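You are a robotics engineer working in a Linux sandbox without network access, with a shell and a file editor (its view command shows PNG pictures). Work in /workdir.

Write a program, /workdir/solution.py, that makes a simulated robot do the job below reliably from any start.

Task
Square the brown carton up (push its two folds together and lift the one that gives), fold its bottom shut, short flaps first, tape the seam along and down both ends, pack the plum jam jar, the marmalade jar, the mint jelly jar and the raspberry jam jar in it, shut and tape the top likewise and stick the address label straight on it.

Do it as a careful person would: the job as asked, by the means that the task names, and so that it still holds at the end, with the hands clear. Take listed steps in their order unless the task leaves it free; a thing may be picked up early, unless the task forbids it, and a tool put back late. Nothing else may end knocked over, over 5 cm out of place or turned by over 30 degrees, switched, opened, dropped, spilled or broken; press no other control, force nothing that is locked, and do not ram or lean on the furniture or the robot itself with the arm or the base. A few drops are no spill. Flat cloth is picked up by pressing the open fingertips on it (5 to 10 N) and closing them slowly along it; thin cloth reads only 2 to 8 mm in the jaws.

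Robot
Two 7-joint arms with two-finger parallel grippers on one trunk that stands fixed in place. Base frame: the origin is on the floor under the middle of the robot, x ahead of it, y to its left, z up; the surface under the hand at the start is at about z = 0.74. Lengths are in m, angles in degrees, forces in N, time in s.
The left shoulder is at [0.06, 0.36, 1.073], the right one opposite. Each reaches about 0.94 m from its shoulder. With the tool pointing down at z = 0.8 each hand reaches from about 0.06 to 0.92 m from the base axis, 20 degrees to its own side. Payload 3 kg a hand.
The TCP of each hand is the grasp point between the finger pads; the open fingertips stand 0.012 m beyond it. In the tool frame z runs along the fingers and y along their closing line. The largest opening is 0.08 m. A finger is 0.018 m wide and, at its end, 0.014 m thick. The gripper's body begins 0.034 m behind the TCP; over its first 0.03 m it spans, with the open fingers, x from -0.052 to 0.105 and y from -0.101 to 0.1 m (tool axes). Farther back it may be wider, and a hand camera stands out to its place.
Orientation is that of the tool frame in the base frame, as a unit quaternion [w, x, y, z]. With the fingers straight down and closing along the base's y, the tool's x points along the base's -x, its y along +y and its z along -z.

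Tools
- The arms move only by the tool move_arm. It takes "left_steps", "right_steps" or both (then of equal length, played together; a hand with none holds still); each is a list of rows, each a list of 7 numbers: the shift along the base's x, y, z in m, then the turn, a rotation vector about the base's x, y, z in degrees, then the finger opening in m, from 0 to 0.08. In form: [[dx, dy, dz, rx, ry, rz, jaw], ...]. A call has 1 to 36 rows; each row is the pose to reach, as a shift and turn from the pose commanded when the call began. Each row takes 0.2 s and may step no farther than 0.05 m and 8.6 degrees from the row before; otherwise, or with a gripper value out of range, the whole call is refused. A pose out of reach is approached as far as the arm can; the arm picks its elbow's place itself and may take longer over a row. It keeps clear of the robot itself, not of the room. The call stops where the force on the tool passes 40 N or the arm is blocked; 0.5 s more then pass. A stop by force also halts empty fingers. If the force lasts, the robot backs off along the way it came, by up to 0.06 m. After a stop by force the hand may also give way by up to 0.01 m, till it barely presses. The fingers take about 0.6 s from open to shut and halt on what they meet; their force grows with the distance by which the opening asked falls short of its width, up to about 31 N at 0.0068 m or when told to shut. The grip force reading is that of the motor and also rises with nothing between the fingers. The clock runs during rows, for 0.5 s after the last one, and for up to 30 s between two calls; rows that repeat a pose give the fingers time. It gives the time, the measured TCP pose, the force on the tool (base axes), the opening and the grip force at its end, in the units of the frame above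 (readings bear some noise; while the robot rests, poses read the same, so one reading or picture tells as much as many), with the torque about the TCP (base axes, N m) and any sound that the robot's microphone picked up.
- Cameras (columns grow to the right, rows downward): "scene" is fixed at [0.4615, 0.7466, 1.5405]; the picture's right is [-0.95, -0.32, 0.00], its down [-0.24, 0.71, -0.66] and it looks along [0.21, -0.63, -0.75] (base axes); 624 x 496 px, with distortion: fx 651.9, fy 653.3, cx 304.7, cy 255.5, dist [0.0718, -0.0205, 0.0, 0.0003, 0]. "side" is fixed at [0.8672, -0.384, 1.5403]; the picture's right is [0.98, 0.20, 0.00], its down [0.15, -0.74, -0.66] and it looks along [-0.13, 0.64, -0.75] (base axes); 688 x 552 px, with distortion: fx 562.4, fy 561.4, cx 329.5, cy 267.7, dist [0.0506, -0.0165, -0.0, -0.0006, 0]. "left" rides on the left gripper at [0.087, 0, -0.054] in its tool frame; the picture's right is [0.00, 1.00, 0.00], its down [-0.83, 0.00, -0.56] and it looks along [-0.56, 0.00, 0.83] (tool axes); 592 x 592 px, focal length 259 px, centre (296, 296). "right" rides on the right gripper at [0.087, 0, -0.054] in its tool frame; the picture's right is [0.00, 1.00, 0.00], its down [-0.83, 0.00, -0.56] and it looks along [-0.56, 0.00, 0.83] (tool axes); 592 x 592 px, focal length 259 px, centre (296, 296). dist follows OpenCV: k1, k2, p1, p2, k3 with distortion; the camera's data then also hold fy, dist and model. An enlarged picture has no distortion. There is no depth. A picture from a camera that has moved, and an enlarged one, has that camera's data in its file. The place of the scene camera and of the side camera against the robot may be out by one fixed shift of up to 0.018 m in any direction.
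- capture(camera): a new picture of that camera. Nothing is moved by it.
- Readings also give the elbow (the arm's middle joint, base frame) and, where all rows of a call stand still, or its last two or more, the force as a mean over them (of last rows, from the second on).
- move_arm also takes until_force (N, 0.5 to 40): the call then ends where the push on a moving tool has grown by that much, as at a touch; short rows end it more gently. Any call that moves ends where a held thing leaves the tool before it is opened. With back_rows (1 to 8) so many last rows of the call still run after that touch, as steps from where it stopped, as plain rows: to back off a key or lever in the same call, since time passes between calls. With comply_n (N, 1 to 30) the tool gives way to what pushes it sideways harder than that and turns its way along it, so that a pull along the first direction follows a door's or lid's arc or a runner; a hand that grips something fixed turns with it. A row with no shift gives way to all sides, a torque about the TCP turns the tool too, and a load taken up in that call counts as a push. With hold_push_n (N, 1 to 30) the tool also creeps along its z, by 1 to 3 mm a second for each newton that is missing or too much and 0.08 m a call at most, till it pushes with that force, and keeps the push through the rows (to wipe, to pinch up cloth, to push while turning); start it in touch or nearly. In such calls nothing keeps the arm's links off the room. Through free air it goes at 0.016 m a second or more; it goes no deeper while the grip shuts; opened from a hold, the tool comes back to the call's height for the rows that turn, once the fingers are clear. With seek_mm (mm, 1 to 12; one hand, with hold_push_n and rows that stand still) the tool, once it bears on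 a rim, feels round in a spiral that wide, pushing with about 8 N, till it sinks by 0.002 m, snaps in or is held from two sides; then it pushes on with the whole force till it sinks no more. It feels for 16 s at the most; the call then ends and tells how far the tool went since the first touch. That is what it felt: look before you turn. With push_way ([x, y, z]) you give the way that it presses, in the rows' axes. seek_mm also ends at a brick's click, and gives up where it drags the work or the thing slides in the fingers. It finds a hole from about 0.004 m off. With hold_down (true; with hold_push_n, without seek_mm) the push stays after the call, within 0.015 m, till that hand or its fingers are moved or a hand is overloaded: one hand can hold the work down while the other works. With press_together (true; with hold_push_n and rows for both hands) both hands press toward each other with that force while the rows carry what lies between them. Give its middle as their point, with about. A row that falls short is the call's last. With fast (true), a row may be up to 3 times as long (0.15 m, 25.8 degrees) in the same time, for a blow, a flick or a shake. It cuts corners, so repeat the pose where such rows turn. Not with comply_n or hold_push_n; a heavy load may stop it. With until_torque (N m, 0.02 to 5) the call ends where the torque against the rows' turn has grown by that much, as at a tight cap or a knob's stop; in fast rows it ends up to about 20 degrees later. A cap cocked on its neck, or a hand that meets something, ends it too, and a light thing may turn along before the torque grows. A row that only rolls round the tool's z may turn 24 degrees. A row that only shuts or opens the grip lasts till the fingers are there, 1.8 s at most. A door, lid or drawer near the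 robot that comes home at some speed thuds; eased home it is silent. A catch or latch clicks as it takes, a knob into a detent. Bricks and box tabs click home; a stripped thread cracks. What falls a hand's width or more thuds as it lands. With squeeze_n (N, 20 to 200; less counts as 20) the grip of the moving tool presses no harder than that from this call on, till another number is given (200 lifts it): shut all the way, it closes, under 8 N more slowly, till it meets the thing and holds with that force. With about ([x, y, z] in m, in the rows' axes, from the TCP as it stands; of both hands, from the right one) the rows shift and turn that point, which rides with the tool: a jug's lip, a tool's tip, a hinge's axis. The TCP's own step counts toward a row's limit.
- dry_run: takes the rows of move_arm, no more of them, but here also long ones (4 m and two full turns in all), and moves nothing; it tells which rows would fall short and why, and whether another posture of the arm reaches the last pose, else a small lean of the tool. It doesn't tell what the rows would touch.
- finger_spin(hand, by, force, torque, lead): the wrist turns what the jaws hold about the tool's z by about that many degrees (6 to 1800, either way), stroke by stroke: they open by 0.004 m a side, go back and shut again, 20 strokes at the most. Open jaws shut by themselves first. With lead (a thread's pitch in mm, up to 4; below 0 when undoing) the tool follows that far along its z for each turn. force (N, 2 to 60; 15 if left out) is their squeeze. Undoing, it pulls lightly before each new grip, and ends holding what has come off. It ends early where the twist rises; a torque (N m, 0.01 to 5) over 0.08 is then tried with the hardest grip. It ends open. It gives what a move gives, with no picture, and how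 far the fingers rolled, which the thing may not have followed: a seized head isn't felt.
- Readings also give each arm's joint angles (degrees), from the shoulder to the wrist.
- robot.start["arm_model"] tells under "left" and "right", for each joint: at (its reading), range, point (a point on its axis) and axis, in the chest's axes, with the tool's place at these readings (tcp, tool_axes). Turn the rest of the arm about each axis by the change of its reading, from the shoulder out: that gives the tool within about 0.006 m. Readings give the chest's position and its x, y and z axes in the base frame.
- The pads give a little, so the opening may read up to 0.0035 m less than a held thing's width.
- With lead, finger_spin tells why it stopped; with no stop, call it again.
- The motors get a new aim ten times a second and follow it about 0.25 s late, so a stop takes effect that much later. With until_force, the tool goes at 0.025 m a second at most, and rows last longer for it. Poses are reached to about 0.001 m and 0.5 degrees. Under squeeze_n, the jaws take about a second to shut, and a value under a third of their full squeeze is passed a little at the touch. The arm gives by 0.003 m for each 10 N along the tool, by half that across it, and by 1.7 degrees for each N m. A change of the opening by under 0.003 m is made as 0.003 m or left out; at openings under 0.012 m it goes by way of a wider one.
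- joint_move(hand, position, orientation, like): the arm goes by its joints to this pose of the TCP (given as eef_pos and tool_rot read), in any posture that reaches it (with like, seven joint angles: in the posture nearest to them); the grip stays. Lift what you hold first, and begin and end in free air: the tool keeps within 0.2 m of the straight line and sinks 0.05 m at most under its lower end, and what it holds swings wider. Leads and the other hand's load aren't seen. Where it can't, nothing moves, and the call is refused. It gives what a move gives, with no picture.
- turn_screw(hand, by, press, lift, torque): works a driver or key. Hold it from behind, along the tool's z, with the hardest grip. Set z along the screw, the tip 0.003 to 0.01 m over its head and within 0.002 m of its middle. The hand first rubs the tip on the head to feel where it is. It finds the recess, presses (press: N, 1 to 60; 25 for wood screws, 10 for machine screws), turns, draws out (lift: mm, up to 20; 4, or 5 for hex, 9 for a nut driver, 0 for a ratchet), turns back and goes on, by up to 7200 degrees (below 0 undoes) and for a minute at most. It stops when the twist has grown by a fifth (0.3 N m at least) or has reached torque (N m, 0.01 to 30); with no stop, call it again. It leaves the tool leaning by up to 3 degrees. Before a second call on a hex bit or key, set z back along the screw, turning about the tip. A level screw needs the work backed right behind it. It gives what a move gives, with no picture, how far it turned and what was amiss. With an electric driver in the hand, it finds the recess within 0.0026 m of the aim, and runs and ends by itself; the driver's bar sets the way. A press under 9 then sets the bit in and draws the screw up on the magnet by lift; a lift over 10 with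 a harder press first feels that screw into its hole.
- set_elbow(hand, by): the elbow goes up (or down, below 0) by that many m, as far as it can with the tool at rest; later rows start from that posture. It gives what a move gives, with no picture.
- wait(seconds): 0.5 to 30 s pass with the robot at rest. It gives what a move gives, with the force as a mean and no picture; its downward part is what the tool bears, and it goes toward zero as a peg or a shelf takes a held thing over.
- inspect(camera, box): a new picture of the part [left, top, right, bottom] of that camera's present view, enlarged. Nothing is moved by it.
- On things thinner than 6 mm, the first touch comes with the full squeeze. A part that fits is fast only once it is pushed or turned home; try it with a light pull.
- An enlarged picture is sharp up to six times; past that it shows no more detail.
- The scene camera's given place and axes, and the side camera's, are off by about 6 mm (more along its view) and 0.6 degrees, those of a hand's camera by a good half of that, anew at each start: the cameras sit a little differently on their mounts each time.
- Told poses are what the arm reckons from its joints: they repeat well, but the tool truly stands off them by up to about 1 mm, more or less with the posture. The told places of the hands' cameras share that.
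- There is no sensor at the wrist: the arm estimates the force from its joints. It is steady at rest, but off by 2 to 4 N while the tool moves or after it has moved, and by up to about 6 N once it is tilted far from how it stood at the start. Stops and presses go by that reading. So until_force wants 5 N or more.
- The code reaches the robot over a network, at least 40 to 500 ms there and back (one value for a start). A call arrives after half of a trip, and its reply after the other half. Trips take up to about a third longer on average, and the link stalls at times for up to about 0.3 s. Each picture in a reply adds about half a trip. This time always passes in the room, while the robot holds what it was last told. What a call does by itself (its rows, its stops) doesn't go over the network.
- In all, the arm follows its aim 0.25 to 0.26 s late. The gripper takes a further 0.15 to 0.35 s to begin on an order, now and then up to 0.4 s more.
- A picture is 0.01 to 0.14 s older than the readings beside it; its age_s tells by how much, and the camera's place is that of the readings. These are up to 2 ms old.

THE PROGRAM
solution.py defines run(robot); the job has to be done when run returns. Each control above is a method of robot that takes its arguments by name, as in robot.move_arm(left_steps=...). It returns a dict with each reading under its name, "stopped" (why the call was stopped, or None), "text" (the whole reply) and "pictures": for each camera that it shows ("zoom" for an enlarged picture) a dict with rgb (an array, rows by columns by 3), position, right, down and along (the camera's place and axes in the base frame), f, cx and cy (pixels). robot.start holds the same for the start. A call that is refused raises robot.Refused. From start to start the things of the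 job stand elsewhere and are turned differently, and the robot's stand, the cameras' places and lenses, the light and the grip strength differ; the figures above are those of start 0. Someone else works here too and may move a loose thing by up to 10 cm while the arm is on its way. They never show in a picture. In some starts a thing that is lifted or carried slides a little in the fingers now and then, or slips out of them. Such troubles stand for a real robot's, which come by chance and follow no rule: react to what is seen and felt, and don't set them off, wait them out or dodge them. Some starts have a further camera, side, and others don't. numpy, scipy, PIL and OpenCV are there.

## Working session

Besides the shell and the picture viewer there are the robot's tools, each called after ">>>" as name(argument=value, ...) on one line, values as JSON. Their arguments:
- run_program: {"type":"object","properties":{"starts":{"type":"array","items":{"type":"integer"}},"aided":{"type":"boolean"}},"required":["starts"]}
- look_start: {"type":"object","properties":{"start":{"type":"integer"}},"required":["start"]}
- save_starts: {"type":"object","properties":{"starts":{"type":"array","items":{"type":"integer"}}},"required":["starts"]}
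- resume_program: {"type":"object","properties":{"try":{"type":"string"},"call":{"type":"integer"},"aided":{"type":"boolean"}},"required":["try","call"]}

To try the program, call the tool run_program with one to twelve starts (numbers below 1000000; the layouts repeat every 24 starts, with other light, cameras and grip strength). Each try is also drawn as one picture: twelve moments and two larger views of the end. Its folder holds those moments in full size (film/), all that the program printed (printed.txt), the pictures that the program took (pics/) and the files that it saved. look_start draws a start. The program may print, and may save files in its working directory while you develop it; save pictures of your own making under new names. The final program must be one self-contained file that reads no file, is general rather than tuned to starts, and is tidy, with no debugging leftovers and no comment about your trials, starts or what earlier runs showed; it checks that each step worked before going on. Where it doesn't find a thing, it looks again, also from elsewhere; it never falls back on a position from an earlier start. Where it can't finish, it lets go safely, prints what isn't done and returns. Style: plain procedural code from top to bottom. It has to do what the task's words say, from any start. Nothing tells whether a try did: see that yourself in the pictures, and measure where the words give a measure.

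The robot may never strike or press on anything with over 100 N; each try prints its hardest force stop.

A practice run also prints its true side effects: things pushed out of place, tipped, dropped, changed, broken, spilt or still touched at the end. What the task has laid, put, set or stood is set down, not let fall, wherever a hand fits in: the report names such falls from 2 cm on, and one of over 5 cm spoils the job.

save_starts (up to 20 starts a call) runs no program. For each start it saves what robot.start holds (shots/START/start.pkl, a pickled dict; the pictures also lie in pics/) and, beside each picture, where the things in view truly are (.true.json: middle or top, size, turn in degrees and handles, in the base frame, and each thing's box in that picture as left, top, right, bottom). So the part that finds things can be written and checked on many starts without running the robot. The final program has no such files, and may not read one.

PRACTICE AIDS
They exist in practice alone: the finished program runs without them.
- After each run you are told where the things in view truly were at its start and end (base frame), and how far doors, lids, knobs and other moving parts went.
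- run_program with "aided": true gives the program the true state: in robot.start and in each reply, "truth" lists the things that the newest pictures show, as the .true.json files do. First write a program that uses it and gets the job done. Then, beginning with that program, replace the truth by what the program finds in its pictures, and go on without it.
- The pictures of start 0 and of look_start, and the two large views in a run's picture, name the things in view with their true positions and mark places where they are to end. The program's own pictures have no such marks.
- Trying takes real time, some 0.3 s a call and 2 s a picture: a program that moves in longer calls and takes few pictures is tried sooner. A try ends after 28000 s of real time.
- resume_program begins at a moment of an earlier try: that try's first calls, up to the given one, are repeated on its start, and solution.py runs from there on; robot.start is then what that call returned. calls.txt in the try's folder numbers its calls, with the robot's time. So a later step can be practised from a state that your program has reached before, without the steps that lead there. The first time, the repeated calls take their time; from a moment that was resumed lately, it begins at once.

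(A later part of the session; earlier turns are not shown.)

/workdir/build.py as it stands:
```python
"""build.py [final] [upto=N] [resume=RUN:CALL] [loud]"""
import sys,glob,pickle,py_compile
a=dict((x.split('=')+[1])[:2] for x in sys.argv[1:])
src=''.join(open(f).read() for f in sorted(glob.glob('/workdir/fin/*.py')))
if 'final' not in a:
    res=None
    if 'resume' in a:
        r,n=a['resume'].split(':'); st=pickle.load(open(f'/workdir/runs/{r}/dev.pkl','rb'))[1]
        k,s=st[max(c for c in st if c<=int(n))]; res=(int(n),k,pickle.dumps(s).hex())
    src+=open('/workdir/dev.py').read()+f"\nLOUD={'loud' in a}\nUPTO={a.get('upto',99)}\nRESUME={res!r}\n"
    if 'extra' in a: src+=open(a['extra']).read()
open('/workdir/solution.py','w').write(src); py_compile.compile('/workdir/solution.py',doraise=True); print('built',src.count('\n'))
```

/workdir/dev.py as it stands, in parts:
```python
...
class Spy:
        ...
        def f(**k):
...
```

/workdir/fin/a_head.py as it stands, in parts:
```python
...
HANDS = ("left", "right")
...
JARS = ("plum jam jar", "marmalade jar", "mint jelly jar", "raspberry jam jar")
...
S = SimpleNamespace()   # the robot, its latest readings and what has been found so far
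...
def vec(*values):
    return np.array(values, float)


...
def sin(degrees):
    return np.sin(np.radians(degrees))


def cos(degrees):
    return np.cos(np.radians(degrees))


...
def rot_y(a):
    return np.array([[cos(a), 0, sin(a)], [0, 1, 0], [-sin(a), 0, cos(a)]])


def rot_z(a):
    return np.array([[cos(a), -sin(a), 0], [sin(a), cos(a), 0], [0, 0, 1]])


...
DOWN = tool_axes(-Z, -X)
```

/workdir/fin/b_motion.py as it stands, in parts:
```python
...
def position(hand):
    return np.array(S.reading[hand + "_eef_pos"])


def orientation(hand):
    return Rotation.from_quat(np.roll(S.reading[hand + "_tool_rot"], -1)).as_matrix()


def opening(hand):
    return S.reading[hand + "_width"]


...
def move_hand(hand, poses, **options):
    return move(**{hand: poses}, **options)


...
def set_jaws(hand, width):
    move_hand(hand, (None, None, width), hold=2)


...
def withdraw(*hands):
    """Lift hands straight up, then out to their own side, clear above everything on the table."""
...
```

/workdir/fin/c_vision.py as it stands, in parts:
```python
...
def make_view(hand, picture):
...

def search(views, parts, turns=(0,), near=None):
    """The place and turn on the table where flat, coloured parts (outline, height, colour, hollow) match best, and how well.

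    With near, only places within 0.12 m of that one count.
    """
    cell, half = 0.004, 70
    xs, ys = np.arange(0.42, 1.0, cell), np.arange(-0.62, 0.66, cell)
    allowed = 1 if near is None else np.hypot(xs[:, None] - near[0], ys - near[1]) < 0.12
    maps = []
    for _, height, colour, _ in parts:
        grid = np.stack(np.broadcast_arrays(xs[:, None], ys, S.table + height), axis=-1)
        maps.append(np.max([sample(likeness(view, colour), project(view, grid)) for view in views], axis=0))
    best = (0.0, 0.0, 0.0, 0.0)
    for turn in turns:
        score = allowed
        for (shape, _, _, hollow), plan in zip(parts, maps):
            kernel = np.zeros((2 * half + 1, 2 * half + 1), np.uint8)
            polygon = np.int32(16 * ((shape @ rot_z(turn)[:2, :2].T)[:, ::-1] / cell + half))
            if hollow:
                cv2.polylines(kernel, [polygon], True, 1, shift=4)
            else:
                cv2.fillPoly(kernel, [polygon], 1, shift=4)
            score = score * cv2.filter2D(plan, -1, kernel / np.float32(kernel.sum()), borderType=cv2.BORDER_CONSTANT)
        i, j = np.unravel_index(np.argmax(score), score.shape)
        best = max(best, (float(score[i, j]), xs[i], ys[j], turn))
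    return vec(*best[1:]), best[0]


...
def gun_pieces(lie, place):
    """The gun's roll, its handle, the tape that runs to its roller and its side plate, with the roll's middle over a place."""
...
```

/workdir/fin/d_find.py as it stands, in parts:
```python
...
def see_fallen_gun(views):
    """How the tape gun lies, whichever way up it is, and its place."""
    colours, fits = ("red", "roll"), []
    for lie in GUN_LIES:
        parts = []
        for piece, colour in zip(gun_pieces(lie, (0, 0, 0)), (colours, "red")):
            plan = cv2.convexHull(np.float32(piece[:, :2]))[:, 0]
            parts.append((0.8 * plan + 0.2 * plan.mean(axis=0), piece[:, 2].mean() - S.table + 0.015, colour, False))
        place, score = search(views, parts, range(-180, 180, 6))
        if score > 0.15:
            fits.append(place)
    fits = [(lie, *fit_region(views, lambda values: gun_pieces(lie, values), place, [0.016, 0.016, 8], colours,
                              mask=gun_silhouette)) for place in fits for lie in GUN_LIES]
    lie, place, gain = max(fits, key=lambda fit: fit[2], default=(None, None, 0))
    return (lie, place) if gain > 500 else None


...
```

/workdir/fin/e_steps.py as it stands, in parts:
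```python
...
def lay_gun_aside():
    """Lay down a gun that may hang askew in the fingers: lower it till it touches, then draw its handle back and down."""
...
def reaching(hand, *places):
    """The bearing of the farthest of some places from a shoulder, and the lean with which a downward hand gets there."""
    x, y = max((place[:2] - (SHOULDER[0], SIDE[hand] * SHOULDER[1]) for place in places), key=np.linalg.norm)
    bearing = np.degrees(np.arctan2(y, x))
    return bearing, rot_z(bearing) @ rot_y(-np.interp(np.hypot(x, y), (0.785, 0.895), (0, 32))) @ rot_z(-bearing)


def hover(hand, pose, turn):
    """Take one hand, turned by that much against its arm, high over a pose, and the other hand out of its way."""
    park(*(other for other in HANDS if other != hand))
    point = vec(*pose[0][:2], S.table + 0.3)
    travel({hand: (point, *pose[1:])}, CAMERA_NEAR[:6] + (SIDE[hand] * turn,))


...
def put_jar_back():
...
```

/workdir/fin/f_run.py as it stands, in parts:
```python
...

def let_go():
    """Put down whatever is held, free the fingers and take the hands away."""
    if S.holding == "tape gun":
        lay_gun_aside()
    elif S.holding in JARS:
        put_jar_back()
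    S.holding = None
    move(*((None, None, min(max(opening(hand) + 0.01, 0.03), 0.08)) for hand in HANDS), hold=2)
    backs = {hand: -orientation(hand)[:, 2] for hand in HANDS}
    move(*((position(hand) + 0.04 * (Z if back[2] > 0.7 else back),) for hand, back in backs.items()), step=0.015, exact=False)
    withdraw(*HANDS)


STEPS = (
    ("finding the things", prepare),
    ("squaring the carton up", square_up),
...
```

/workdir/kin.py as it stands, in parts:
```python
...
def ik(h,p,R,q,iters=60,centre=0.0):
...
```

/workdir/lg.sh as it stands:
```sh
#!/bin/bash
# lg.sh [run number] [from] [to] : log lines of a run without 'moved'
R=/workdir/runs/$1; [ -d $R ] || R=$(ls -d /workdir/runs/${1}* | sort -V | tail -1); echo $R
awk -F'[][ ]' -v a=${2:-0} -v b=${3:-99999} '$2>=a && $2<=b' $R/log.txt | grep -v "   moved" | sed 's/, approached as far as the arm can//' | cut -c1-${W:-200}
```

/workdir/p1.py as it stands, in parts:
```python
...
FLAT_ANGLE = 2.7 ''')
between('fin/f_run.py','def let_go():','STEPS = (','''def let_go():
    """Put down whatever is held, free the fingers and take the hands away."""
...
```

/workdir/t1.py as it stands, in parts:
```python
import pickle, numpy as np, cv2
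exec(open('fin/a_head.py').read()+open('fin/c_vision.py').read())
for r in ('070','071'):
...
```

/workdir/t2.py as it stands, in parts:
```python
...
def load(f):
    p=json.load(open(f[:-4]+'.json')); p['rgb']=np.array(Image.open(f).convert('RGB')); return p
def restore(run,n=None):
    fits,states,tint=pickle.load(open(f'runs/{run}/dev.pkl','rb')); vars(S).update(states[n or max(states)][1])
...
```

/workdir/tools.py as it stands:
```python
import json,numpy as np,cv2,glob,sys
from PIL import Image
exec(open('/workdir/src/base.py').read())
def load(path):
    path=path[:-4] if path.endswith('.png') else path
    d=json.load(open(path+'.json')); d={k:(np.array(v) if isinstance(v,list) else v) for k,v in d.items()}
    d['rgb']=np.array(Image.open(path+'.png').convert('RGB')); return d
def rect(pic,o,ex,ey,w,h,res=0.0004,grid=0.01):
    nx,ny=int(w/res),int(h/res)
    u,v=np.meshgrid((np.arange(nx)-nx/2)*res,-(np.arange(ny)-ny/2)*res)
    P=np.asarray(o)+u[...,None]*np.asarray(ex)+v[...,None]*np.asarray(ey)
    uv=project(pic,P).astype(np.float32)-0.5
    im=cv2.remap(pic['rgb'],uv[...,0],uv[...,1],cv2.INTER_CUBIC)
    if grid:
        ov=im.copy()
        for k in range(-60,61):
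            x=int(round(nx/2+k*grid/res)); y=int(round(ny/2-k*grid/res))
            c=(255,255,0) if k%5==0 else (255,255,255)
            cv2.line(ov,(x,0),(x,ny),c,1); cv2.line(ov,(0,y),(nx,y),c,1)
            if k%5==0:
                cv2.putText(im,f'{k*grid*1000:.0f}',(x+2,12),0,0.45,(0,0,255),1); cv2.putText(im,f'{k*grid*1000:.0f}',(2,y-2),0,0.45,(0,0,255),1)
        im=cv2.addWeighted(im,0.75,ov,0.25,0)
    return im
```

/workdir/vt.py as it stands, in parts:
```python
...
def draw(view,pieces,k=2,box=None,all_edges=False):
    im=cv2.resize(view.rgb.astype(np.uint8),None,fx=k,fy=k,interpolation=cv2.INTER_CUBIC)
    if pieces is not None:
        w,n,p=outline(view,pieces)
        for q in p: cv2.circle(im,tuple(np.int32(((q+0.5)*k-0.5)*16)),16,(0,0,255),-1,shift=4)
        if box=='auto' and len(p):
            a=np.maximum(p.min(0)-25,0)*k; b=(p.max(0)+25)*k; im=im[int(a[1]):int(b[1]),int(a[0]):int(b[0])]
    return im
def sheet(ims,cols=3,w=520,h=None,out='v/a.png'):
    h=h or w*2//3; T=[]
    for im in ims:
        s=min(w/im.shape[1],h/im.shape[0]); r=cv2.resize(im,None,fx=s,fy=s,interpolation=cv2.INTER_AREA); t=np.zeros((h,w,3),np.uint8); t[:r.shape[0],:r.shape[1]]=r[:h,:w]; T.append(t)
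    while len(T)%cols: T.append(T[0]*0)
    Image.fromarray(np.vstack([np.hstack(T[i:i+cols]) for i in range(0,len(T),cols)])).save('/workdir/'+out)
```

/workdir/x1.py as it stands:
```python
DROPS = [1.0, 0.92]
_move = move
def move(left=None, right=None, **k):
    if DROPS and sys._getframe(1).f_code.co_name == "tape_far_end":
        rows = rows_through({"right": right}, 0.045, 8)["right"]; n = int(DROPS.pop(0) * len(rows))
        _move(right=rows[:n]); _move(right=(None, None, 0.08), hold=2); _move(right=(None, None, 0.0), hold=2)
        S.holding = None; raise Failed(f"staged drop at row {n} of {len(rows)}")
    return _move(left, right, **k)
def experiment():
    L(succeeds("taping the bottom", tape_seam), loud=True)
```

View /workdir/runs/097_start10/film.png

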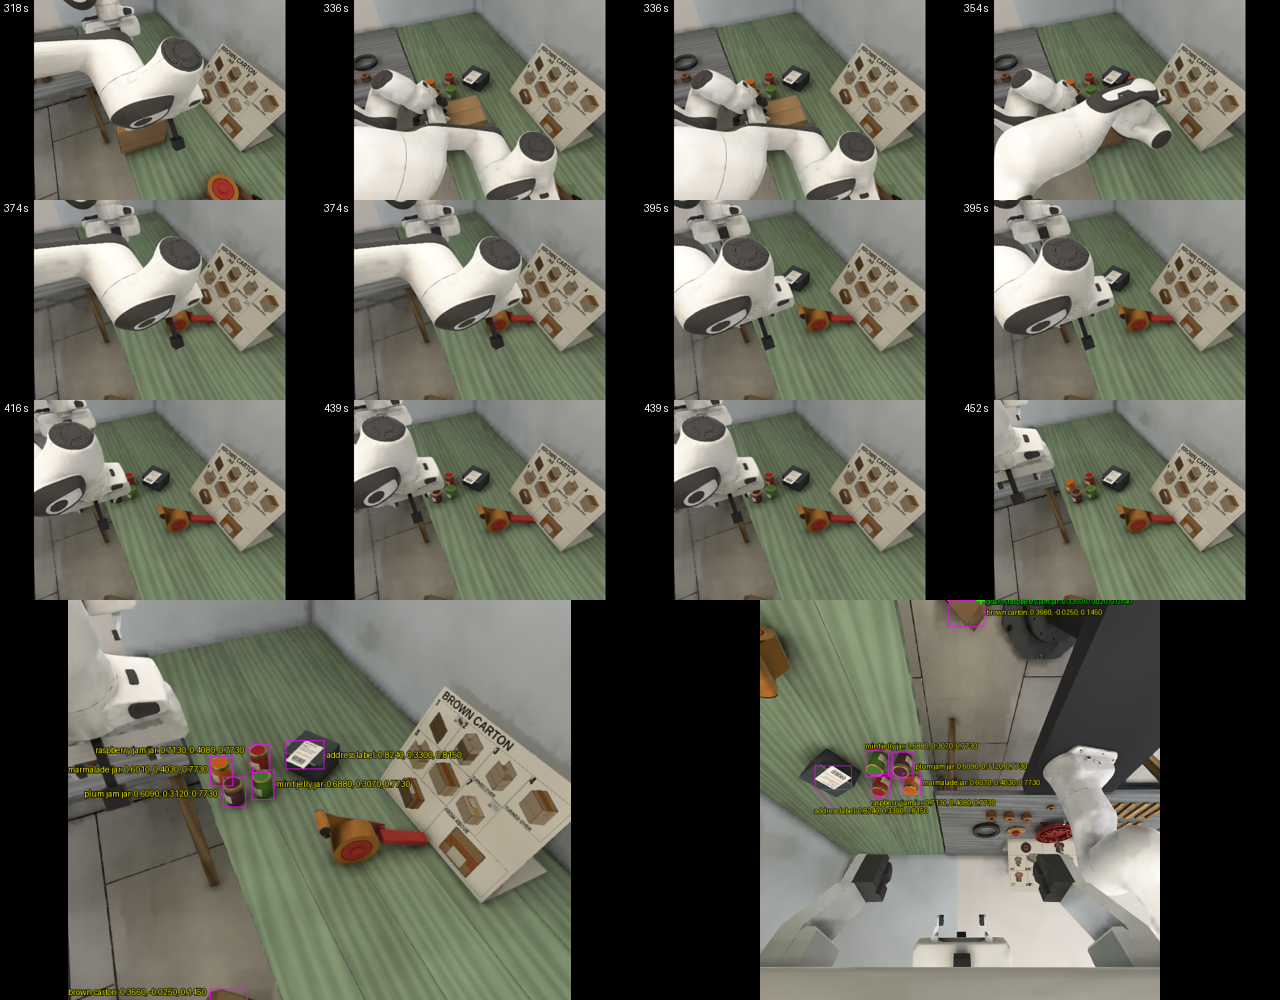

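```bash
cd /workdir; python3 - <<'E'
p='fin/f_run.py'; s=open(p).read()
old=s[s.index('def let_go'):s.index('STEPS = (')]
new='''def let_go():
    """Put down whatever is held and take the hands away; the left one, which may be steadying the carton, goes last."""
    if S.holding == "tape gun":
        lay_gun_aside()
    elif S.holding in JARS:
        put_jar_back()
    S.holding = None
    for hand in reversed(HANDS):
        back = -orientation(hand)[:, 2]
        set_jaws(hand, np.clip(opening(hand) + 0.01, 0.03, 0.08))
        move_hand(hand, (position(hand) + 0.04 * (Z if back[2] > 0.7 else back),), step=0.015, exact=False)
        withdraw(hand)


'''
s=s.replace(old,new); open(p,'w').write(s)
E
sed -i 's/; _move(right=(None, None, 0.0), hold=2)//' x1.py; python3 build.py resume=086_start10:126 extra=x1.py
```

```text
built 1815
```

>>> resume_program(try="086_start10", call=126, aided=true)

```text
start 10: the program ran to its end; ended at 584 s after 129 calls; force stops 0; side effects: none; picture: runs/098_start10/film.png
truly, at the start (base frame, m): brown carton middle [0.659, 0.077, 0.742], turned -56.0 degrees; plum jam jar middle [0.609, 0.312, 0.773], turned -84.0 degrees; brown carton inside top [0.624, 0.054, 0.813], turned -56.0 degrees; marmalade jar middle [0.601, 0.403, 0.773], turned -83.0 degrees; mint jelly jar middle [0.688, 0.307, 0.773], turned -77.0 degrees; raspberry jam jar middle [0.713, 0.408, 0.773], turned -69.0 degrees; address label middle [0.824, 0.33, 0.815], turned -58.0 degrees; brown carton left bottom flap middle [0.576, 0.057, 0.748], turned to 0.0 degrees (shut 90.0, open 0.0); brown carton front bottom flap middle [0.59, 0.03, 0.742], turned to 0.0 degrees (shut 90.0, open 0.0); brown carton back bottom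 flap middle [0.669, -0.085, 0.751], turned to 0.0 degrees (shut 90.0, open 0.0); pressing block middle [0.28, 0.64, 0.758], turned 0.0 degrees; brown carton left wall middle [0.642, 0.102, 0.748], turned to 2.0 degrees (shut 90.0, open 0.0)
truly, at the end (base frame, m): brown carton middle [0.651, 0.123, 0.859], turned 175.0 degrees; plum jam jar middle [0.609, 0.312, 0.773], turned -84.0 degrees; marmalade jar middle [0.601, 0.403, 0.773], turned -83.0 degrees; mint jelly jar middle [0.688, 0.307, 0.773], turned -77.0 degrees; raspberry jam jar middle [0.713, 0.408, 0.773], turned -69.0 degrees; address label middle [0.824, 0.33, 0.815], turned -58.0 degrees; red tape gun middle [0.974, -0.222, 0.789], turned 139.0 degrees; carton leaflet middle [1.099, 0.002, 0.873], turned -89.0 degrees; brown carton left wall middle [0.742, 0.042, 0.859], turned to 87.4 degrees (shut 90.0, open 0.0); brown carton left bottom flap middle [0.707, 0.047, 0.904], turned to 88.6 degrees (shut 90.0, open 0.0); brown carton back bottom flap middle [0.634, 0.009, 0.929], turned to 52.9 degrees (shut 90.0, open 0.0); brown carton back wall middle [0.631, -0.019, 0.859], turned to 92.6 degrees (shut 90.0, open 0.0); brown carton left top flap middle [0.742, 0.042, 0.779], turned to 1.0 degrees (shut 90.0, open 0.0); pressing block middle [0.28, 0.64, 0.758], turned 0.0 degrees; brown carton front bottom flap middle [0.648, 0.095, 0.929], turned to 52.9 degrees (shut 90.0, open 0.0); brown carton back top flap middle [0.631, -0.019, 0.775], turned to 1.0 degrees (shut 90.0, open 0.0)
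truly, parts that move: brown carton left bottom flap turns from 90 (shut) to 0 (open) degrees: 0 at the start, 0 to 90 on the way, 88.6 at the end; brown carton front bottom flap turns from 90 (shut) to 0 (open) degrees: 0 at the start, 0 to 90.3 on the way, 52.9 at the end; brown carton back bottom flap turns from 90 (shut) to 0 (open) degrees: 0 at the start, 0 to 90.3 on the way, 52.9 at the end; brown carton left wall turns from 90 (shut) to 0 (open) degrees: 2 at the start, 2 to 87.4 on the way, 87.4 at the end; brown carton back wall turns from 90 (shut) to 0 (open) degrees: 92.7 at the start, 92.6 to 92.8 on the way, 92.6 at the end; brown carton right bottom flap turns from 90 (shut) to 0 (open) degrees: 88.6 at the start, 88.6 to 90 on the way, 88.6 at the end; brown carton right wall turns from 90 (shut) to 0 (open) degrees: 87.3 at the start, 87.2 to 87.4 on the way, 87.4 at the end; brown carton front top flap turns from 90 (shut) to 0 (open) degrees: 0.1 at the start, 0.1 to 1.2 on the way, 1.2 at the end
ed one.
[156 379s] FALLEN ('flat', array([  0.792,  -0.318, -22.   ])) ([0.759, -0.313, 0.769], -19.0, 0)
Trouble while taping the bottom: staged drop at row 21 of 23.
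[187 447s] FALLEN ('flat', array([  0.962,  -0.186, 114.   ])) ([0.795, -0.075, 0.883], 163.0, 90)
[190] hover:1234 right hand out of reach: row 11 (row 11: the arm is stretched; short by 0.039 m and 7.0 degrees)
[191] press_gun_along:1249 right hand out of reach: row 2 (row 2: the arm is stretched; short by 0.041 m and 2.0 degrees)
Trouble while taping the bottom: the right hand cannot reach its pose.
[193] let_go:1656 right hand out of reach: row 3 (row 3: the arm is stretched; short by 0.014 m and 0.0 degrees)
[194] let_go:1657 right hand out of reach: row 1 (row 1: the arm is stretched; short by 0.023 m and 0.0 degrees)
[208 487s] FALLEN ('flat', array([  0.964,  -0.186, 113.04 ])) ([0.974, -0.222, 0.789], 139.0, 90)
[211] hover:1234 right hand out of reach: row 11 (row 11: the arm is stretched; short by 0.039 m and 7.0 degrees)
[212] press_gun_along:1249 right hand out of reach: row 1 (row 1: the arm is stretched; short by 0.01 m and 0.0 degrees)
Trouble while taping the bottom: the right hand cannot reach its pose.
[214] let_go:1656 right hand out of reach: row 2 (row 2: the arm is stretched; short by 0.007 m and 0.0 degrees)
[215] let_go:1657 right hand out of reach: row 1 (row 1: the arm is stretched; short by 0.022 m and 0.0 degrees)
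[230 529s] FALLEN ('flat', array([  0.964,  -0.186, 114.   ])) ([0.974, -0.222, 0.789], 139.0, 90)
[233] hover:1234 right hand out of reach: row 11 (row 11: the arm is stretched; short by 0.04 m and 7.0 degrees)
[234] press_gun_along:1249 right hand out of reach: row 1 (row 1: the arm is stretched; short by 0.011 m and 0.0 degrees)
Trouble while taping the bottom: the right hand cannot reach its pose.
[236] let_go:1656 right hand out of reach: row 2 (row 2: the arm is stretched; short by 0.007 m and 0.0 degrees)
[237] let_go:1657 right hand out of reach: row 1 (row 1: the arm is stretched; short by 0.022 m and 0.0 degrees)
[251 569s] FALLEN ('flat', array([  0.964,  -0.184, 113.04 ])) ([0.974, -0.222, 0.789], 139.0, 90)
[254] hover:1234 right hand out of reach: row 10 (row 10: the arm is stretched; short by 0.003 m and 0.0 degrees)
[255] press_gun_along:1249 right hand out of reach: row 1 (row 1: the arm is stretched; short by 0.011 m and 0.0 degrees)
Trouble while taping the bottom: the right hand cannot reach its pose.
[255 584s] False
[255 584s] END
```

View /workdir/runs/098_start10/film.png

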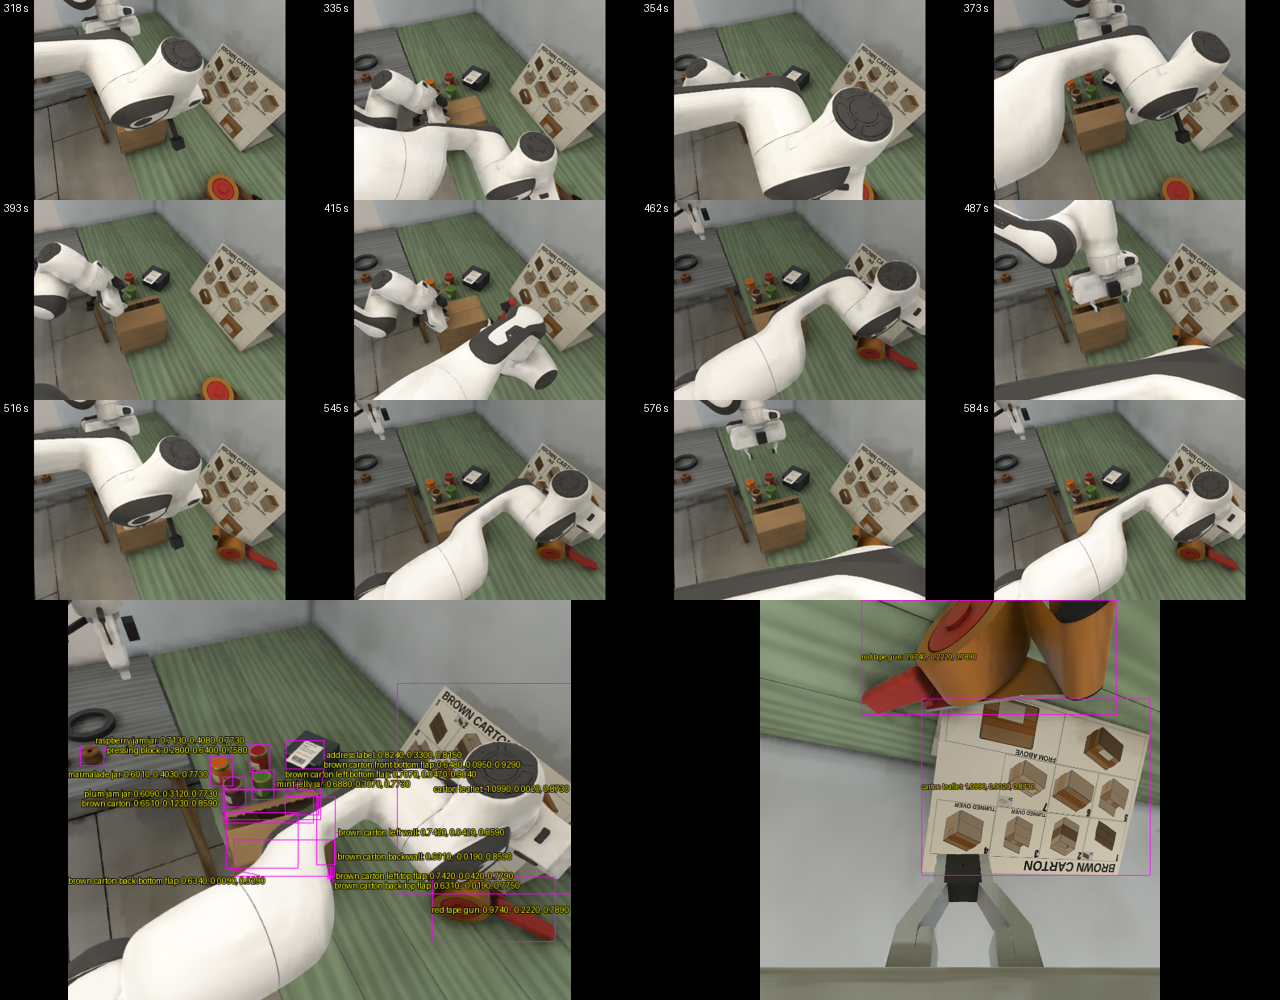

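```bash
cd /workdir; grep -nE "moved|FALLEN|Trouble|stopped" runs/098_start10/log.txt | cut -c1-170 | head -24
```

```text
11:[136 340s]    moved red tape gun [0.781, -0.318, 0.769] -13.0 -> [0.759, -0.313, 0.769] -19.0 0
12:[136 340s] tape_far_end:1112 r[ 0.726 -0.303  0.863] F[0 1 0] w0.0000 g18 stopped in row 5 (right hand): the held thing left the tool; the commanded pose is now the me
28:[156 379s] FALLEN ('flat', array([  0.792,  -0.318, -22.   ])) ([0.759, -0.313, 0.769], -19.0, 0)
37:[165 405s]    moved red tape gun [0.759, -0.313, 0.769] -20.0 -> [0.795, -0.048, 0.924] -3.0 90
39:[166 410s]    moved red tape gun [0.795, -0.048, 0.924] -3.0 -> [0.802, -0.051, 0.886] -147.0 82
42:[168 413s]    moved red tape gun [0.802, -0.051, 0.886] -147.0 -> [0.795, -0.075, 0.883] 163.0 90
58:[187 447s] FALLEN ('flat', array([  0.962,  -0.186, 114.   ])) ([0.795, -0.075, 0.883], 163.0, 90)
61:[190 458s]    moved red tape gun [0.795, -0.075, 0.883] 163.0 -> [0.974, -0.222, 0.789] 139.0 90
76:[208 487s] FALLEN ('flat', array([  0.964,  -0.186, 113.04 ])) ([0.974, -0.222, 0.789], 139.0, 90)
94:[230 529s] FALLEN ('flat', array([  0.964,  -0.186, 114.   ])) ([0.974, -0.222, 0.789], 139.0, 90)
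111:[251 569s] FALLEN ('flat', array([  0.964,  -0.184, 113.04 ])) ([0.974, -0.222, 0.789], 139.0, 90)
```

```bash
cd /workdir; cat t10.py; sed -n 1,40p t2.py; sed -n 46,62p runs/098_start10/log.txt | cut -c1-150; ls runs/098_start10/pics | grep png | tr '\n' ' ' | cut -c1-900
```

```text
from t2 import *
_fr=fit_region
def fit_region(*a,**k):
    r=_fr(*a,**k); G.append(round(r[1])); return r
import vt; vt.fit_region=fit_region
ims=[]; G=[]
for run,names in (('087_start10',[('180_left','181_right'),('188_left','189_right'),('197_left','202_left')]),('088_start6',None)):
    restore(run)
    if not names:
        fs=[f.split('/')[-1][:-4] for f in sorted(glob.glob(f'runs/{run}/pics/*t.png'))]; names=[fs[0:2],fs[4:6],(fs[8],fs[10])]
    for pair in names:
        vs=[make_view(n.split('_')[1],load(f'runs/{run}/pics/{n}.png')) for n in pair]
        t=time.time(); r=see_fallen_gun(vs); print(run,pair,r,round(time.time()-t,1),np.reshape(G,(-1,4)).max(0) if G else G); G.clear()
        for v in vs: ims.append(draw(v,gun_pieces(*r) if r else None,box='auto'))
sheet(ims,4,320,260)
from vt import *
import glob
def load(f):
    p=json.load(open(f[:-4]+'.json')); p['rgb']=np.array(Image.open(f).convert('RGB')); return p
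def restore(run,n=None):
    fits,states,tint=pickle.load(open(f'runs/{run}/dev.pkl','rb')); vars(S).update(states[n or max(states)][1])
def picfile(run,n):
    caps=[int(l.split()[0]) for l in open(f'runs/{run}/calls.txt') if l.split()[-1] in('capture','inspect') and l.split()[0].isdigit()]
    fs=sorted(f for f in glob.glob(f'runs/{run}/pics/*.png') if '/000_' not in f)
    return fs[caps.index(n)-len(caps)]
exec(open('fin/e_steps.py').read())
if __name__=='__main__':
    restore('072_start0'); o,f=top_frame(); ims=[]
    for name,hand,end in (('187_right','right',1),('193_left','left',-1)):
        v=make_view(hand,load(f'runs/072_start0/pics/{name}.png'))
        ys,zs=np.arange(-0.08,0.08,0.0005),np.arange(0.005,-0.1,-0.0005)
        g=np.stack(np.broadcast_arrays(end*0.103,ys,zs[:,None]),-1)@f.T+o
        ims.append(sample(v.rgb,project(v,g)).astype(np.uint8))
        c=sample(v.colours,project(v,g)); d=c[...,0]-c[...,1]
        print((d[:,136:184].mean(1)-(d[:,40:80].mean(1)+d[:,240:280].mean(1))/2)[10::10].round(2))
    sheet(ims,2,640,420)
[171 418s] let_go:1655 l[0.587 0.056 0.927] F[ 0  0 10] w0.0388
[172 420s] let_go:1656 l[0.586 0.057 0.967] F[-1 -2  4] w0.0391
[173 422s] let_go:1657 l[0.586 0.057 1.101] F[ 2 -1  5] w0.0391
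[174 424s] let_go:1657 l[0.586 0.2   1.1  ] F[-1  0  4] w0.0391
[175 425s] side_views:650 l[0.642 0.241 1.101] F[ 0 -2  2] w0.0391 q[  7   5   0 109  20  65 -92]
[176 430s] side_views:650 r[ 0.641 -0.138  1.101] F[-1  1 -1] w0.0798 q[  4   9  13 105  17  62 -80]
[177 434s] side_views:650 l[0.641 0.242 1.1  ] F[-1  1  4] w0.0794 r[ 0.641 -0.139  1.099] F[0 2 0] w0.0798
[179 436s] FIT standing [0.641 0.051] [-5. 88. 75. 77. 54. 54.] 0.93 T[0.651 0.123 0.859] y175.0 t90 bbf=53 btf=1 bw=93 fbf=53 ftf=1 lbf=89 ltf=1 lw=8
[180 436s] side_views:649 l[0.641 0.242 1.1  ] F[-1  0  4] w0.0794 r[ 0.641 -0.201  1.1  ] F[0 3 0] w0.0798
[181 439s] side_views:650 l[0.748 0.21  1.101] F[-2  0  3] w0.0794 r[ 0.748 -0.17   1.1  ] F[0 0 0] w0.0798
[184 441s] side_views:649 l[0.648 0.21  1.1  ] F[-2  0  2] w0.0794 r[ 0.649 -0.2    1.099] F[-1  0  1] w0.0798
[185 444s] side_views:650 l[ 0.647 -0.08   1.101] F[0 2 2] w0.0794 r[ 0.649 -0.46   1.099] F[-1  2  0] w0.0798
[187 447s] FALLEN ('flat', array([  0.962,  -0.186, 114.   ])) ([0.795, -0.075, 0.883], 163.0, 90)
[188 447s] hover:1232 l[0.647 0.202 1.101] F[0 1 2] w0.0794
[189 454s] hover:1232 l[0.458 0.461 1.1  ] F[-1 -1  2] w0.0794
[190 458s]    moved red tape gun [0.795, -0.075, 0.883] 163.0 -> [0.974, -0.222, 0.789] 139.0 90
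[190 458s] hover:1234 r[ 0.94  -0.212  1.045] F[-2 -1  0] w0.0000 g19 right hand out of reach, approached as far as the arm can: row 11 (row 11: the a
161_right.png 169_right.png 184_left.png 185_right.png 189_left.png 190_right.png 193_left.png 194_right.png 201_right.png 218_left.png 219_right.png 223_left.png 224_right.png 227_left.png 228_right.png 241_left.png 242_right.png 245_left.png 246_right.png 250_left.png 251_right.png 264_left.png 265_right.png 269_left.png 270_right.png 273_left.png 274_right.png 287_left.png 288_right.png 291_left.png 292_right.png 295_left.png 296_right.png 
```

```bash
cd /workdir; python3 - <<'E'
p='fin/c_vision.py'; s=open(p).read()
s=s.replace("def search(views, parts, turns=(0,), near=None):","def search(views, parts, turns=(0,), near=None, depth=1.0):")
s=s.replace("With near, only places within 0.12 m of that one count.","It searches as far ahead as depth. With near, only places within 0.12 m of that one count.")
s=s.replace("np.arange(0.42, 1.0, cell)","np.arange(0.42, depth, cell)")
open(p,'w').write(s)
p='fin/d_find.py'; s=open(p).read()
s=s.replace("range(-180, 180, 6))","range(-180, 180, 6), depth=1.16)")
open(p,'w').write(s)
E
cat vt.py | head -12
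cat > t10.py <<'E'
from t2 import *
_fr=fit_region
def fit_region(*a,**k):
    r=_fr(*a,**k); G.append(round(r[1])); return r
import vt; vt.fit_region=fit_region
ims=[]; G=[]
for run,names in (('098_start10',[('223_left','224_right','227_left','228_right')]),('087_start10',[('180_left','181_right','188_left','189_right')]),('088_start6',None)):
    restore(run)
    if not names:
        fs=[f.split('/')[-1][:-4] for f in sorted(glob.glob(f'runs/{run}/pics/*t.png'))]; names=[fs[0:2]+fs[4:6]]
    for pair in names:
        vs=[make_view(n.split('_')[1],load(f'runs/{run}/pics/{n}.png')) for n in pair]
        t=time.time(); r=see_fallen_gun(vs); print(run,pair,r,round(time.time()-t,1),np.reshape(G,(-1,4)).max(0) if G else G); G.clear()
        for v in vs: ims.append(draw(v,gun_pieces(*r) if r else None,box='auto'))
sheet(ims,4,320,260)
E
python3 t10.py
```

```text
import pickle,numpy as np,cv2,time,json,sys
from PIL import Image
np.set_printoptions(precision=4,suppress=True,linewidth=170)
exec(open('/workdir/fin/a_head.py').read()); [exec(open(f'/workdir/fin/{n}.py').read(),globals()) for n in('b_motion','c_vision','d_find')]
def reset(start):
    P=pickle.load(open(f'/workdir/shots/{start}/start.pkl','rb'))['pictures']
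    S.table=0.74; S.tint={h:white_balance(P[h]) for h in HANDS}; S.mount={h:np.zeros(6) for h in HANDS}
def draw(view,pieces,k=2,box=None,all_edges=False):
    im=cv2.resize(view.rgb.astype(np.uint8),None,fx=k,fy=k,interpolation=cv2.INTER_CUBIC)
    if pieces is not None:
        w,n,p=outline(view,pieces)
        for q in p: cv2.circle(im,tuple(np.int32(((q+0.5)*k-0.5)*16)),16,(0,0,255),-1,shift=4)
098_start10 ('223_left', '224_right', '227_left', '228_right') ('on its back', array([  0.948,  -0.196, 138.96 ])) 4.2 [ 8147  1596  5170 17280]
087_start10 ('180_left', '181_right', '188_left', '189_right') ('on its back', array([   0.86,    0.14, -117.04])) 3.9 [-6811  -580 -3694  6775]
088_start6 ['371_left', '372_right', '379_left', '380_right'] ('on its belly', array([  0.7197,  -0.3104, -36.24  ])) 3.8 [4950 2595 8265 5502]
```

View /workdir/v/a.png

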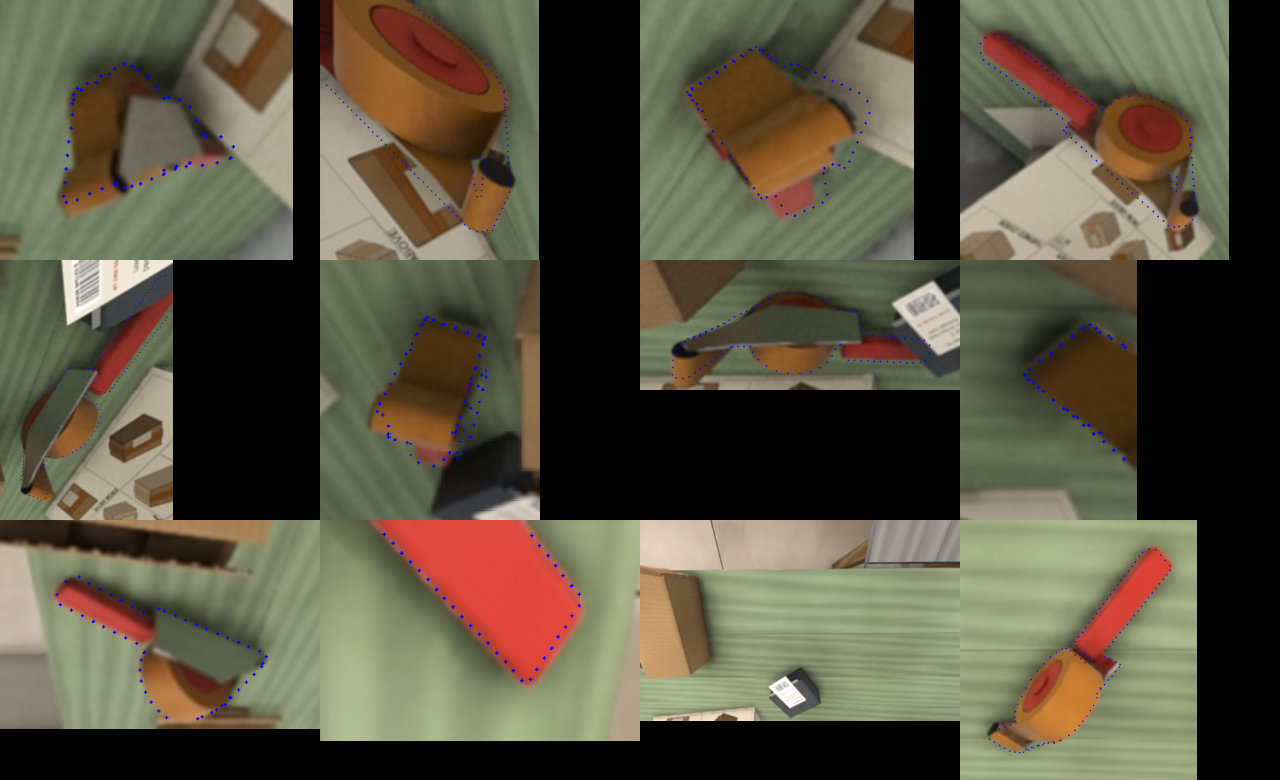

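```bash
cd /workdir; python3 - <<'E'
p='fin/e_steps.py'; s=open(p).read()
s=s.replace("(0.785, 0.895), (0, 32))","(0.785, 0.895, 0.925), (0, 32, 45))")
s=s.replace("point = vec(*pose[0][:2], S.table + 0.3)\n","point = vec(*(pose[0] - 0.15 * pose[1][:, 2])[:2], S.table + 0.3)\n")
open(p,'w').write(s)
E
sed -i 's/^DROPS = .*/DROPS = [0.92, 1.0]/' x1.py; sed -i 's/^    L(succeeds/    global ATTEMPTS; ATTEMPTS = 4\n    L(succeeds/' x1.py; python3 build.py resume=086_start10:126 extra=x1.py
```

```text
built 1816
```

>>> resume_program(try="086_start10", call=126, aided=true)

```text
start 10: the program ran to its end; ended at 489 s after 78 calls; force stops 0; side effects: jp gun is still touched; picture: runs/099_start10/film.png
truly, at the start (base frame, m): brown carton middle [0.659, 0.077, 0.742], turned -56.0 degrees; plum jam jar middle [0.609, 0.312, 0.773], turned -84.0 degrees; brown carton inside top [0.624, 0.054, 0.813], turned -56.0 degrees; marmalade jar middle [0.601, 0.403, 0.773], turned -83.0 degrees; mint jelly jar middle [0.688, 0.307, 0.773], turned -77.0 degrees; raspberry jam jar middle [0.713, 0.408, 0.773], turned -69.0 degrees; address label middle [0.824, 0.33, 0.815], turned -58.0 degrees; brown carton left bottom flap middle [0.576, 0.057, 0.748], turned to 0.0 degrees (shut 90.0, open 0.0); brown carton front bottom flap middle [0.59, 0.03, 0.742], turned to 0.0 degrees (shut 90.0, open 0.0); brown carton back bottom flap middle [0.669, -0.085, 0.751], turned to 0.0 degrees (shut 90.0, open 0.0); pressing block middle [0.28, 0.64, 0.758], turned 0.0 degrees; brown carton left wall middle [0.642, 0.102, 0.748], turned to 2.0 degrees (shut 90.0, open 0.0)
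truly, at the end (base frame, m): brown carton middle [0.651, 0.124, 0.859], turned 175.0 degrees; plum jam jar middle [0.609, 0.312, 0.773], turned -84.0 degrees; marmalade jar middle [0.601, 0.403, 0.773], turned -83.0 degrees; mint jelly jar middle [0.688, 0.307, 0.773], turned -77.0 degrees; raspberry jam jar middle [0.713, 0.408, 0.773], turned -69.0 degrees; address label middle [0.824, 0.33, 0.815], turned -58.0 degrees; red tape gun middle [0.975, -0.228, 0.793], turned 150.0 degrees; carton leaflet middle [1.099, 0.002, 0.873], turned -89.0 degrees; brown carton left wall middle [0.743, 0.043, 0.859], turned to 87.4 degrees (shut 90.0, open 0.0); brown carton left bottom flap middle [0.707, 0.048, 0.904], turned to 88.6 degrees (shut 90.0, open 0.0); brown carton back wall middle [0.632, -0.019, 0.859], turned to 92.6 degrees (shut 90.0, open 0.0); brown carton back top flap middle [0.632, -0.018, 0.775], turned to 0.7 degrees (shut 90.0, open 0.0); brown carton back bottom flap middle [0.634, 0.01, 0.929], turned to 52.9 degrees (shut 90.0, open 0.0); drying rod middle [0.8, -0.557, 0.756], turned -90.0 degrees; pressing block middle [0.28, 0.64, 0.758], turned 0.0 degrees; drying rod middle [0.8, -0.599, 0.756], turned -90.0 degrees
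truly, parts that move: brown carton left bottom flap turns from 90 (shut) to 0 (open) degrees: 0 at the start, 0 to 90 on the way, 88.6 at the end; brown carton front bottom flap turns from 90 (shut) to 0 (open) degrees: 0 at the start, 0 to 90.3 on the way, 52.9 at the end; brown carton back bottom flap turns from 90 (shut) to 0 (open) degrees: 0 at the start, 0 to 90.3 on the way, 52.9 at the end; brown carton left wall turns from 90 (shut) to 0 (open) degrees: 2 at the start, 2 to 87.4 on the way, 87.4 at the end; brown carton back wall turns from 90 (shut) to 0 (open) degrees: 92.7 at the start, 92.6 to 92.8 on the way, 92.6 at the end; brown carton right bottom flap turns from 90 (shut) to 0 (open) degrees: 88.6 at the start, 88.6 to 90 on the way, 88.6 at the end; brown carton right wall turns from 90 (shut) to 0 (open) degrees: 87.3 at the start, 87.2 to 87.4 on the way, 87.4 at the end; brown carton front top flap turns from 90 (shut) to 0 (open) degrees: 0.1 at the start, 0.1 to 1.1 on the way, 1.1 at the end
Trouble while taping the bottom: staged drop at row 21 of 23.
[158 387s] FALLEN ('on its back', array([  0.948,  -0.212, 148.96 ])) ([0.793, -0.079, 0.885], 146.0, 90)
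[162] tow_by_roll:1268 right hand out of reach: row 11 (row 11: the arm is stretched; short by 0.009 m and 0.0 degrees)
Trouble while taping the bottom: the right hand cannot reach its pose.
[179 428s] FALLEN ('on its back', array([  0.948,  -0.212, 150.   ])) ([0.979, -0.23, 0.789], 150.0, 90)
[183] tow_by_roll:1268 right hand out of reach: row 11 (row 11: the arm is stretched; short by 0.01 m and 0.0 degrees)
Trouble while taping the bottom: the right hand cannot reach its pose.
[200 471s] FALLEN ('on its back', array([  0.948,  -0.212, 150.   ])) ([0.979, -0.23, 0.789], 150.0, 90)
[204] tow_by_roll:1268 right hand out of reach: row 11 (row 11: the arm is stretched; short by 0.009 m and 0.0 degrees)
Trouble while taping the bottom: the right hand cannot reach its pose.
[204 488s] False
[204 488s] END
```

```bash
cd /workdir; W=260 ./lg.sh 099 158 164; cat kin.py | head -50
```

```text
/workdir/runs/099_start10
[158 387s] FALLEN ('on its back', array([  0.948,  -0.212, 148.96 ])) ([0.793, -0.079, 0.885], 146.0, 90)
[159 387s] hover:1232 l[0.648 0.199 1.101] F[-2 -2  1] w0.0802
[160 394s] hover:1232 l[0.458 0.46  1.101] F[-1  1  3] w0.0802
[161 397s] hover:1234 r[ 0.867 -0.221  1.04 ] F[-2  0  0] w0.0802
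[162 401s] tow_by_roll:1268 r[ 0.949 -0.208  0.852] F[-2 -2  1] w0.0802 right hand out of reach: row 11 (row 11: the arm is stretched; short by 0.009 m and 0.0 degrees)
[163 404s] let_go:1655 r[ 0.949 -0.208  0.852] F[-2 -1  1] w0.0802
[164 405s] let_go:1656 r[ 0.949 -0.208  0.892] F[-2  1 -2] w0.0802
import pickle,numpy as np
from tools import *
M=pickle.load(open('/workdir/shots/17/start.pkl','rb'))['arm_model']
CH=A(0,0,1.073)
def _rm(a,t):
    K=np.array([[0,-a[2],a[1]],[a[2],0,-a[0]],[-a[1],a[0],0]]); return np.eye(3)+np.sin(t)*K+(1-np.cos(t))*K@K
MM={h:dict(at=np.array(M[h]['at']),rng=np.array(M[h]['range']),pt=np.array(M[h]['point'])+CH,ax=np.array([unit(a) for a in M[h]['axis']]),tcp=np.array(M[h]['tcp'])+CH,R=Rot.from_matrix(np.array(M[h]['tool_axes']).T).as_matrix()) for h in M}
def fk(h,q):
    m=MM[h]; R=np.eye(3); t=np.zeros(3); P=[];X=[]
    for i in range(7):
        p=R@m['pt'][i]+t; a=R@m['ax'][i]; P.append(p); X.append(a)
        Q=_rm(a,np.radians(q[i]-m['at'][i])); R=Q@R; t=Q@(t-p)+p
    return R@m['tcp']+t,R@m['R'],np.array(P),np.array(X)
def ik(h,p,R,q,iters=60,centre=0.0):
    m=MM[h]; q=np.array(q,float); mid=m['rng'].mean(1); half=(m['rng'][:,1]-m['rng'][:,0])/2
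    for it in range(iters):
        pp,RR,P,X=fk(h,q)
        e=np.r_[p-pp,0.3*Rot.from_matrix(R@RR.T).as_rotvec()]
        if np.linalg.norm(e)<1e-4 and (centre==0 or it>iters//2): break
        J=np.vstack([np.cross(X,pp-P).T,0.3*X.T])
        Ji=J.T@np.linalg.inv(J@J.T+1e-4*np.eye(6))
        d=np.degrees(Ji@e)
        if centre and it<iters//2:
            u=(q-mid)/half; d+=(np.eye(7)-Ji@J)@(-centre*u**5*10)
        s=np.abs(d).max(); d*=min(1,12/s) if s>0 else 1
        q=np.clip(q+d,m['rng'][:,0],m['rng'][:,1])
    pp,RR,P,X=fk(h,q)
    return q,np.linalg.norm(np.r_[p-pp,0.3*Rot.from_matrix(R@RR.T).as_rotvec()])
def margin(h,q): r=MM[h]['rng']; return np.minimum(q-r[:,0],r[:,1]-q).min()
def sols(h,p,R,n=30,seed=0):
    rg=np.random.default_rng(seed); r=MM[h]['rng']; out=[]
    for k in range(n):
        q=rg.uniform(r[:,0],r[:,1])*0.8; q[3]=rg.uniform(50,150)
        q,e=ik(h,p,R,q,80,1.0)
        if e<1e-3 and not any(np.abs(q-o).max()<20 for o in out): out.append(q)
    out.sort(key=lambda q:-margin(h,q))
    return out
def show(h,p,R,n=30,k=6):
    for q in sols(h,p,R,n)[:k]:
        P=fk(h,q)[2]; print('  ',q.round(0),'m',margin(h,q).round(0),'elbow',P[3].round(2),'wrist',P[4].round(2))
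```

```bash
cd /workdir; cat > t12.py <<'E'
import kin,numpy as np
from vt import *
for z in (0.80,0.834):
  for turn in (0,-41,60):
    out=[]
    for lean in (0,10,20,30,40,50,60):
        R=rot_z(10)@rot_y(-lean)@rot_z(turn)@DOWN; q=np.array([5,30,5,80,0,62,10-turn*1.]); best=0
        for r in np.arange(0.74,1.0,0.005):
            q2,e=kin.ik('right',vec(0.06+r*cos(10),-0.36+r*sin(10),z),R,q,40)
            if e>1e-3: break
            q=q2; best=r
        out.append(best)
    print(z,turn,np.round(out,3),q.round())
E
python3 t12.py
```

```text
0.8 0 [0.805 0.835 0.865 0.885 0.9   0.905 0.   ] [ 5. 30.  5. 80.  0. 62. 10.]
0.8 -41 [0.805 0.835 0.865 0.885 0.9   0.905 0.   ] [ 5. 30.  5. 80.  0. 62. 51.]
0.8 60 [0.805 0.835 0.865 0.885 0.9   0.905 0.   ] [  5.  30.   5.  80.   0.  62. -50.]
0.834 0 [0.805 0.84  0.87  0.89  0.905 0.91  0.   ] [ 5. 30.  5. 80.  0. 62. 10.]
0.834 -41 [0.805 0.84  0.87  0.89  0.905 0.91  0.   ] [ 5. 30.  5. 80.  0. 62. 51.]
0.834 60 [0.805 0.84  0.87  0.89  0.905 0.91  0.   ] [  5.  30.   5.  80.   0.  62. -50.]
```

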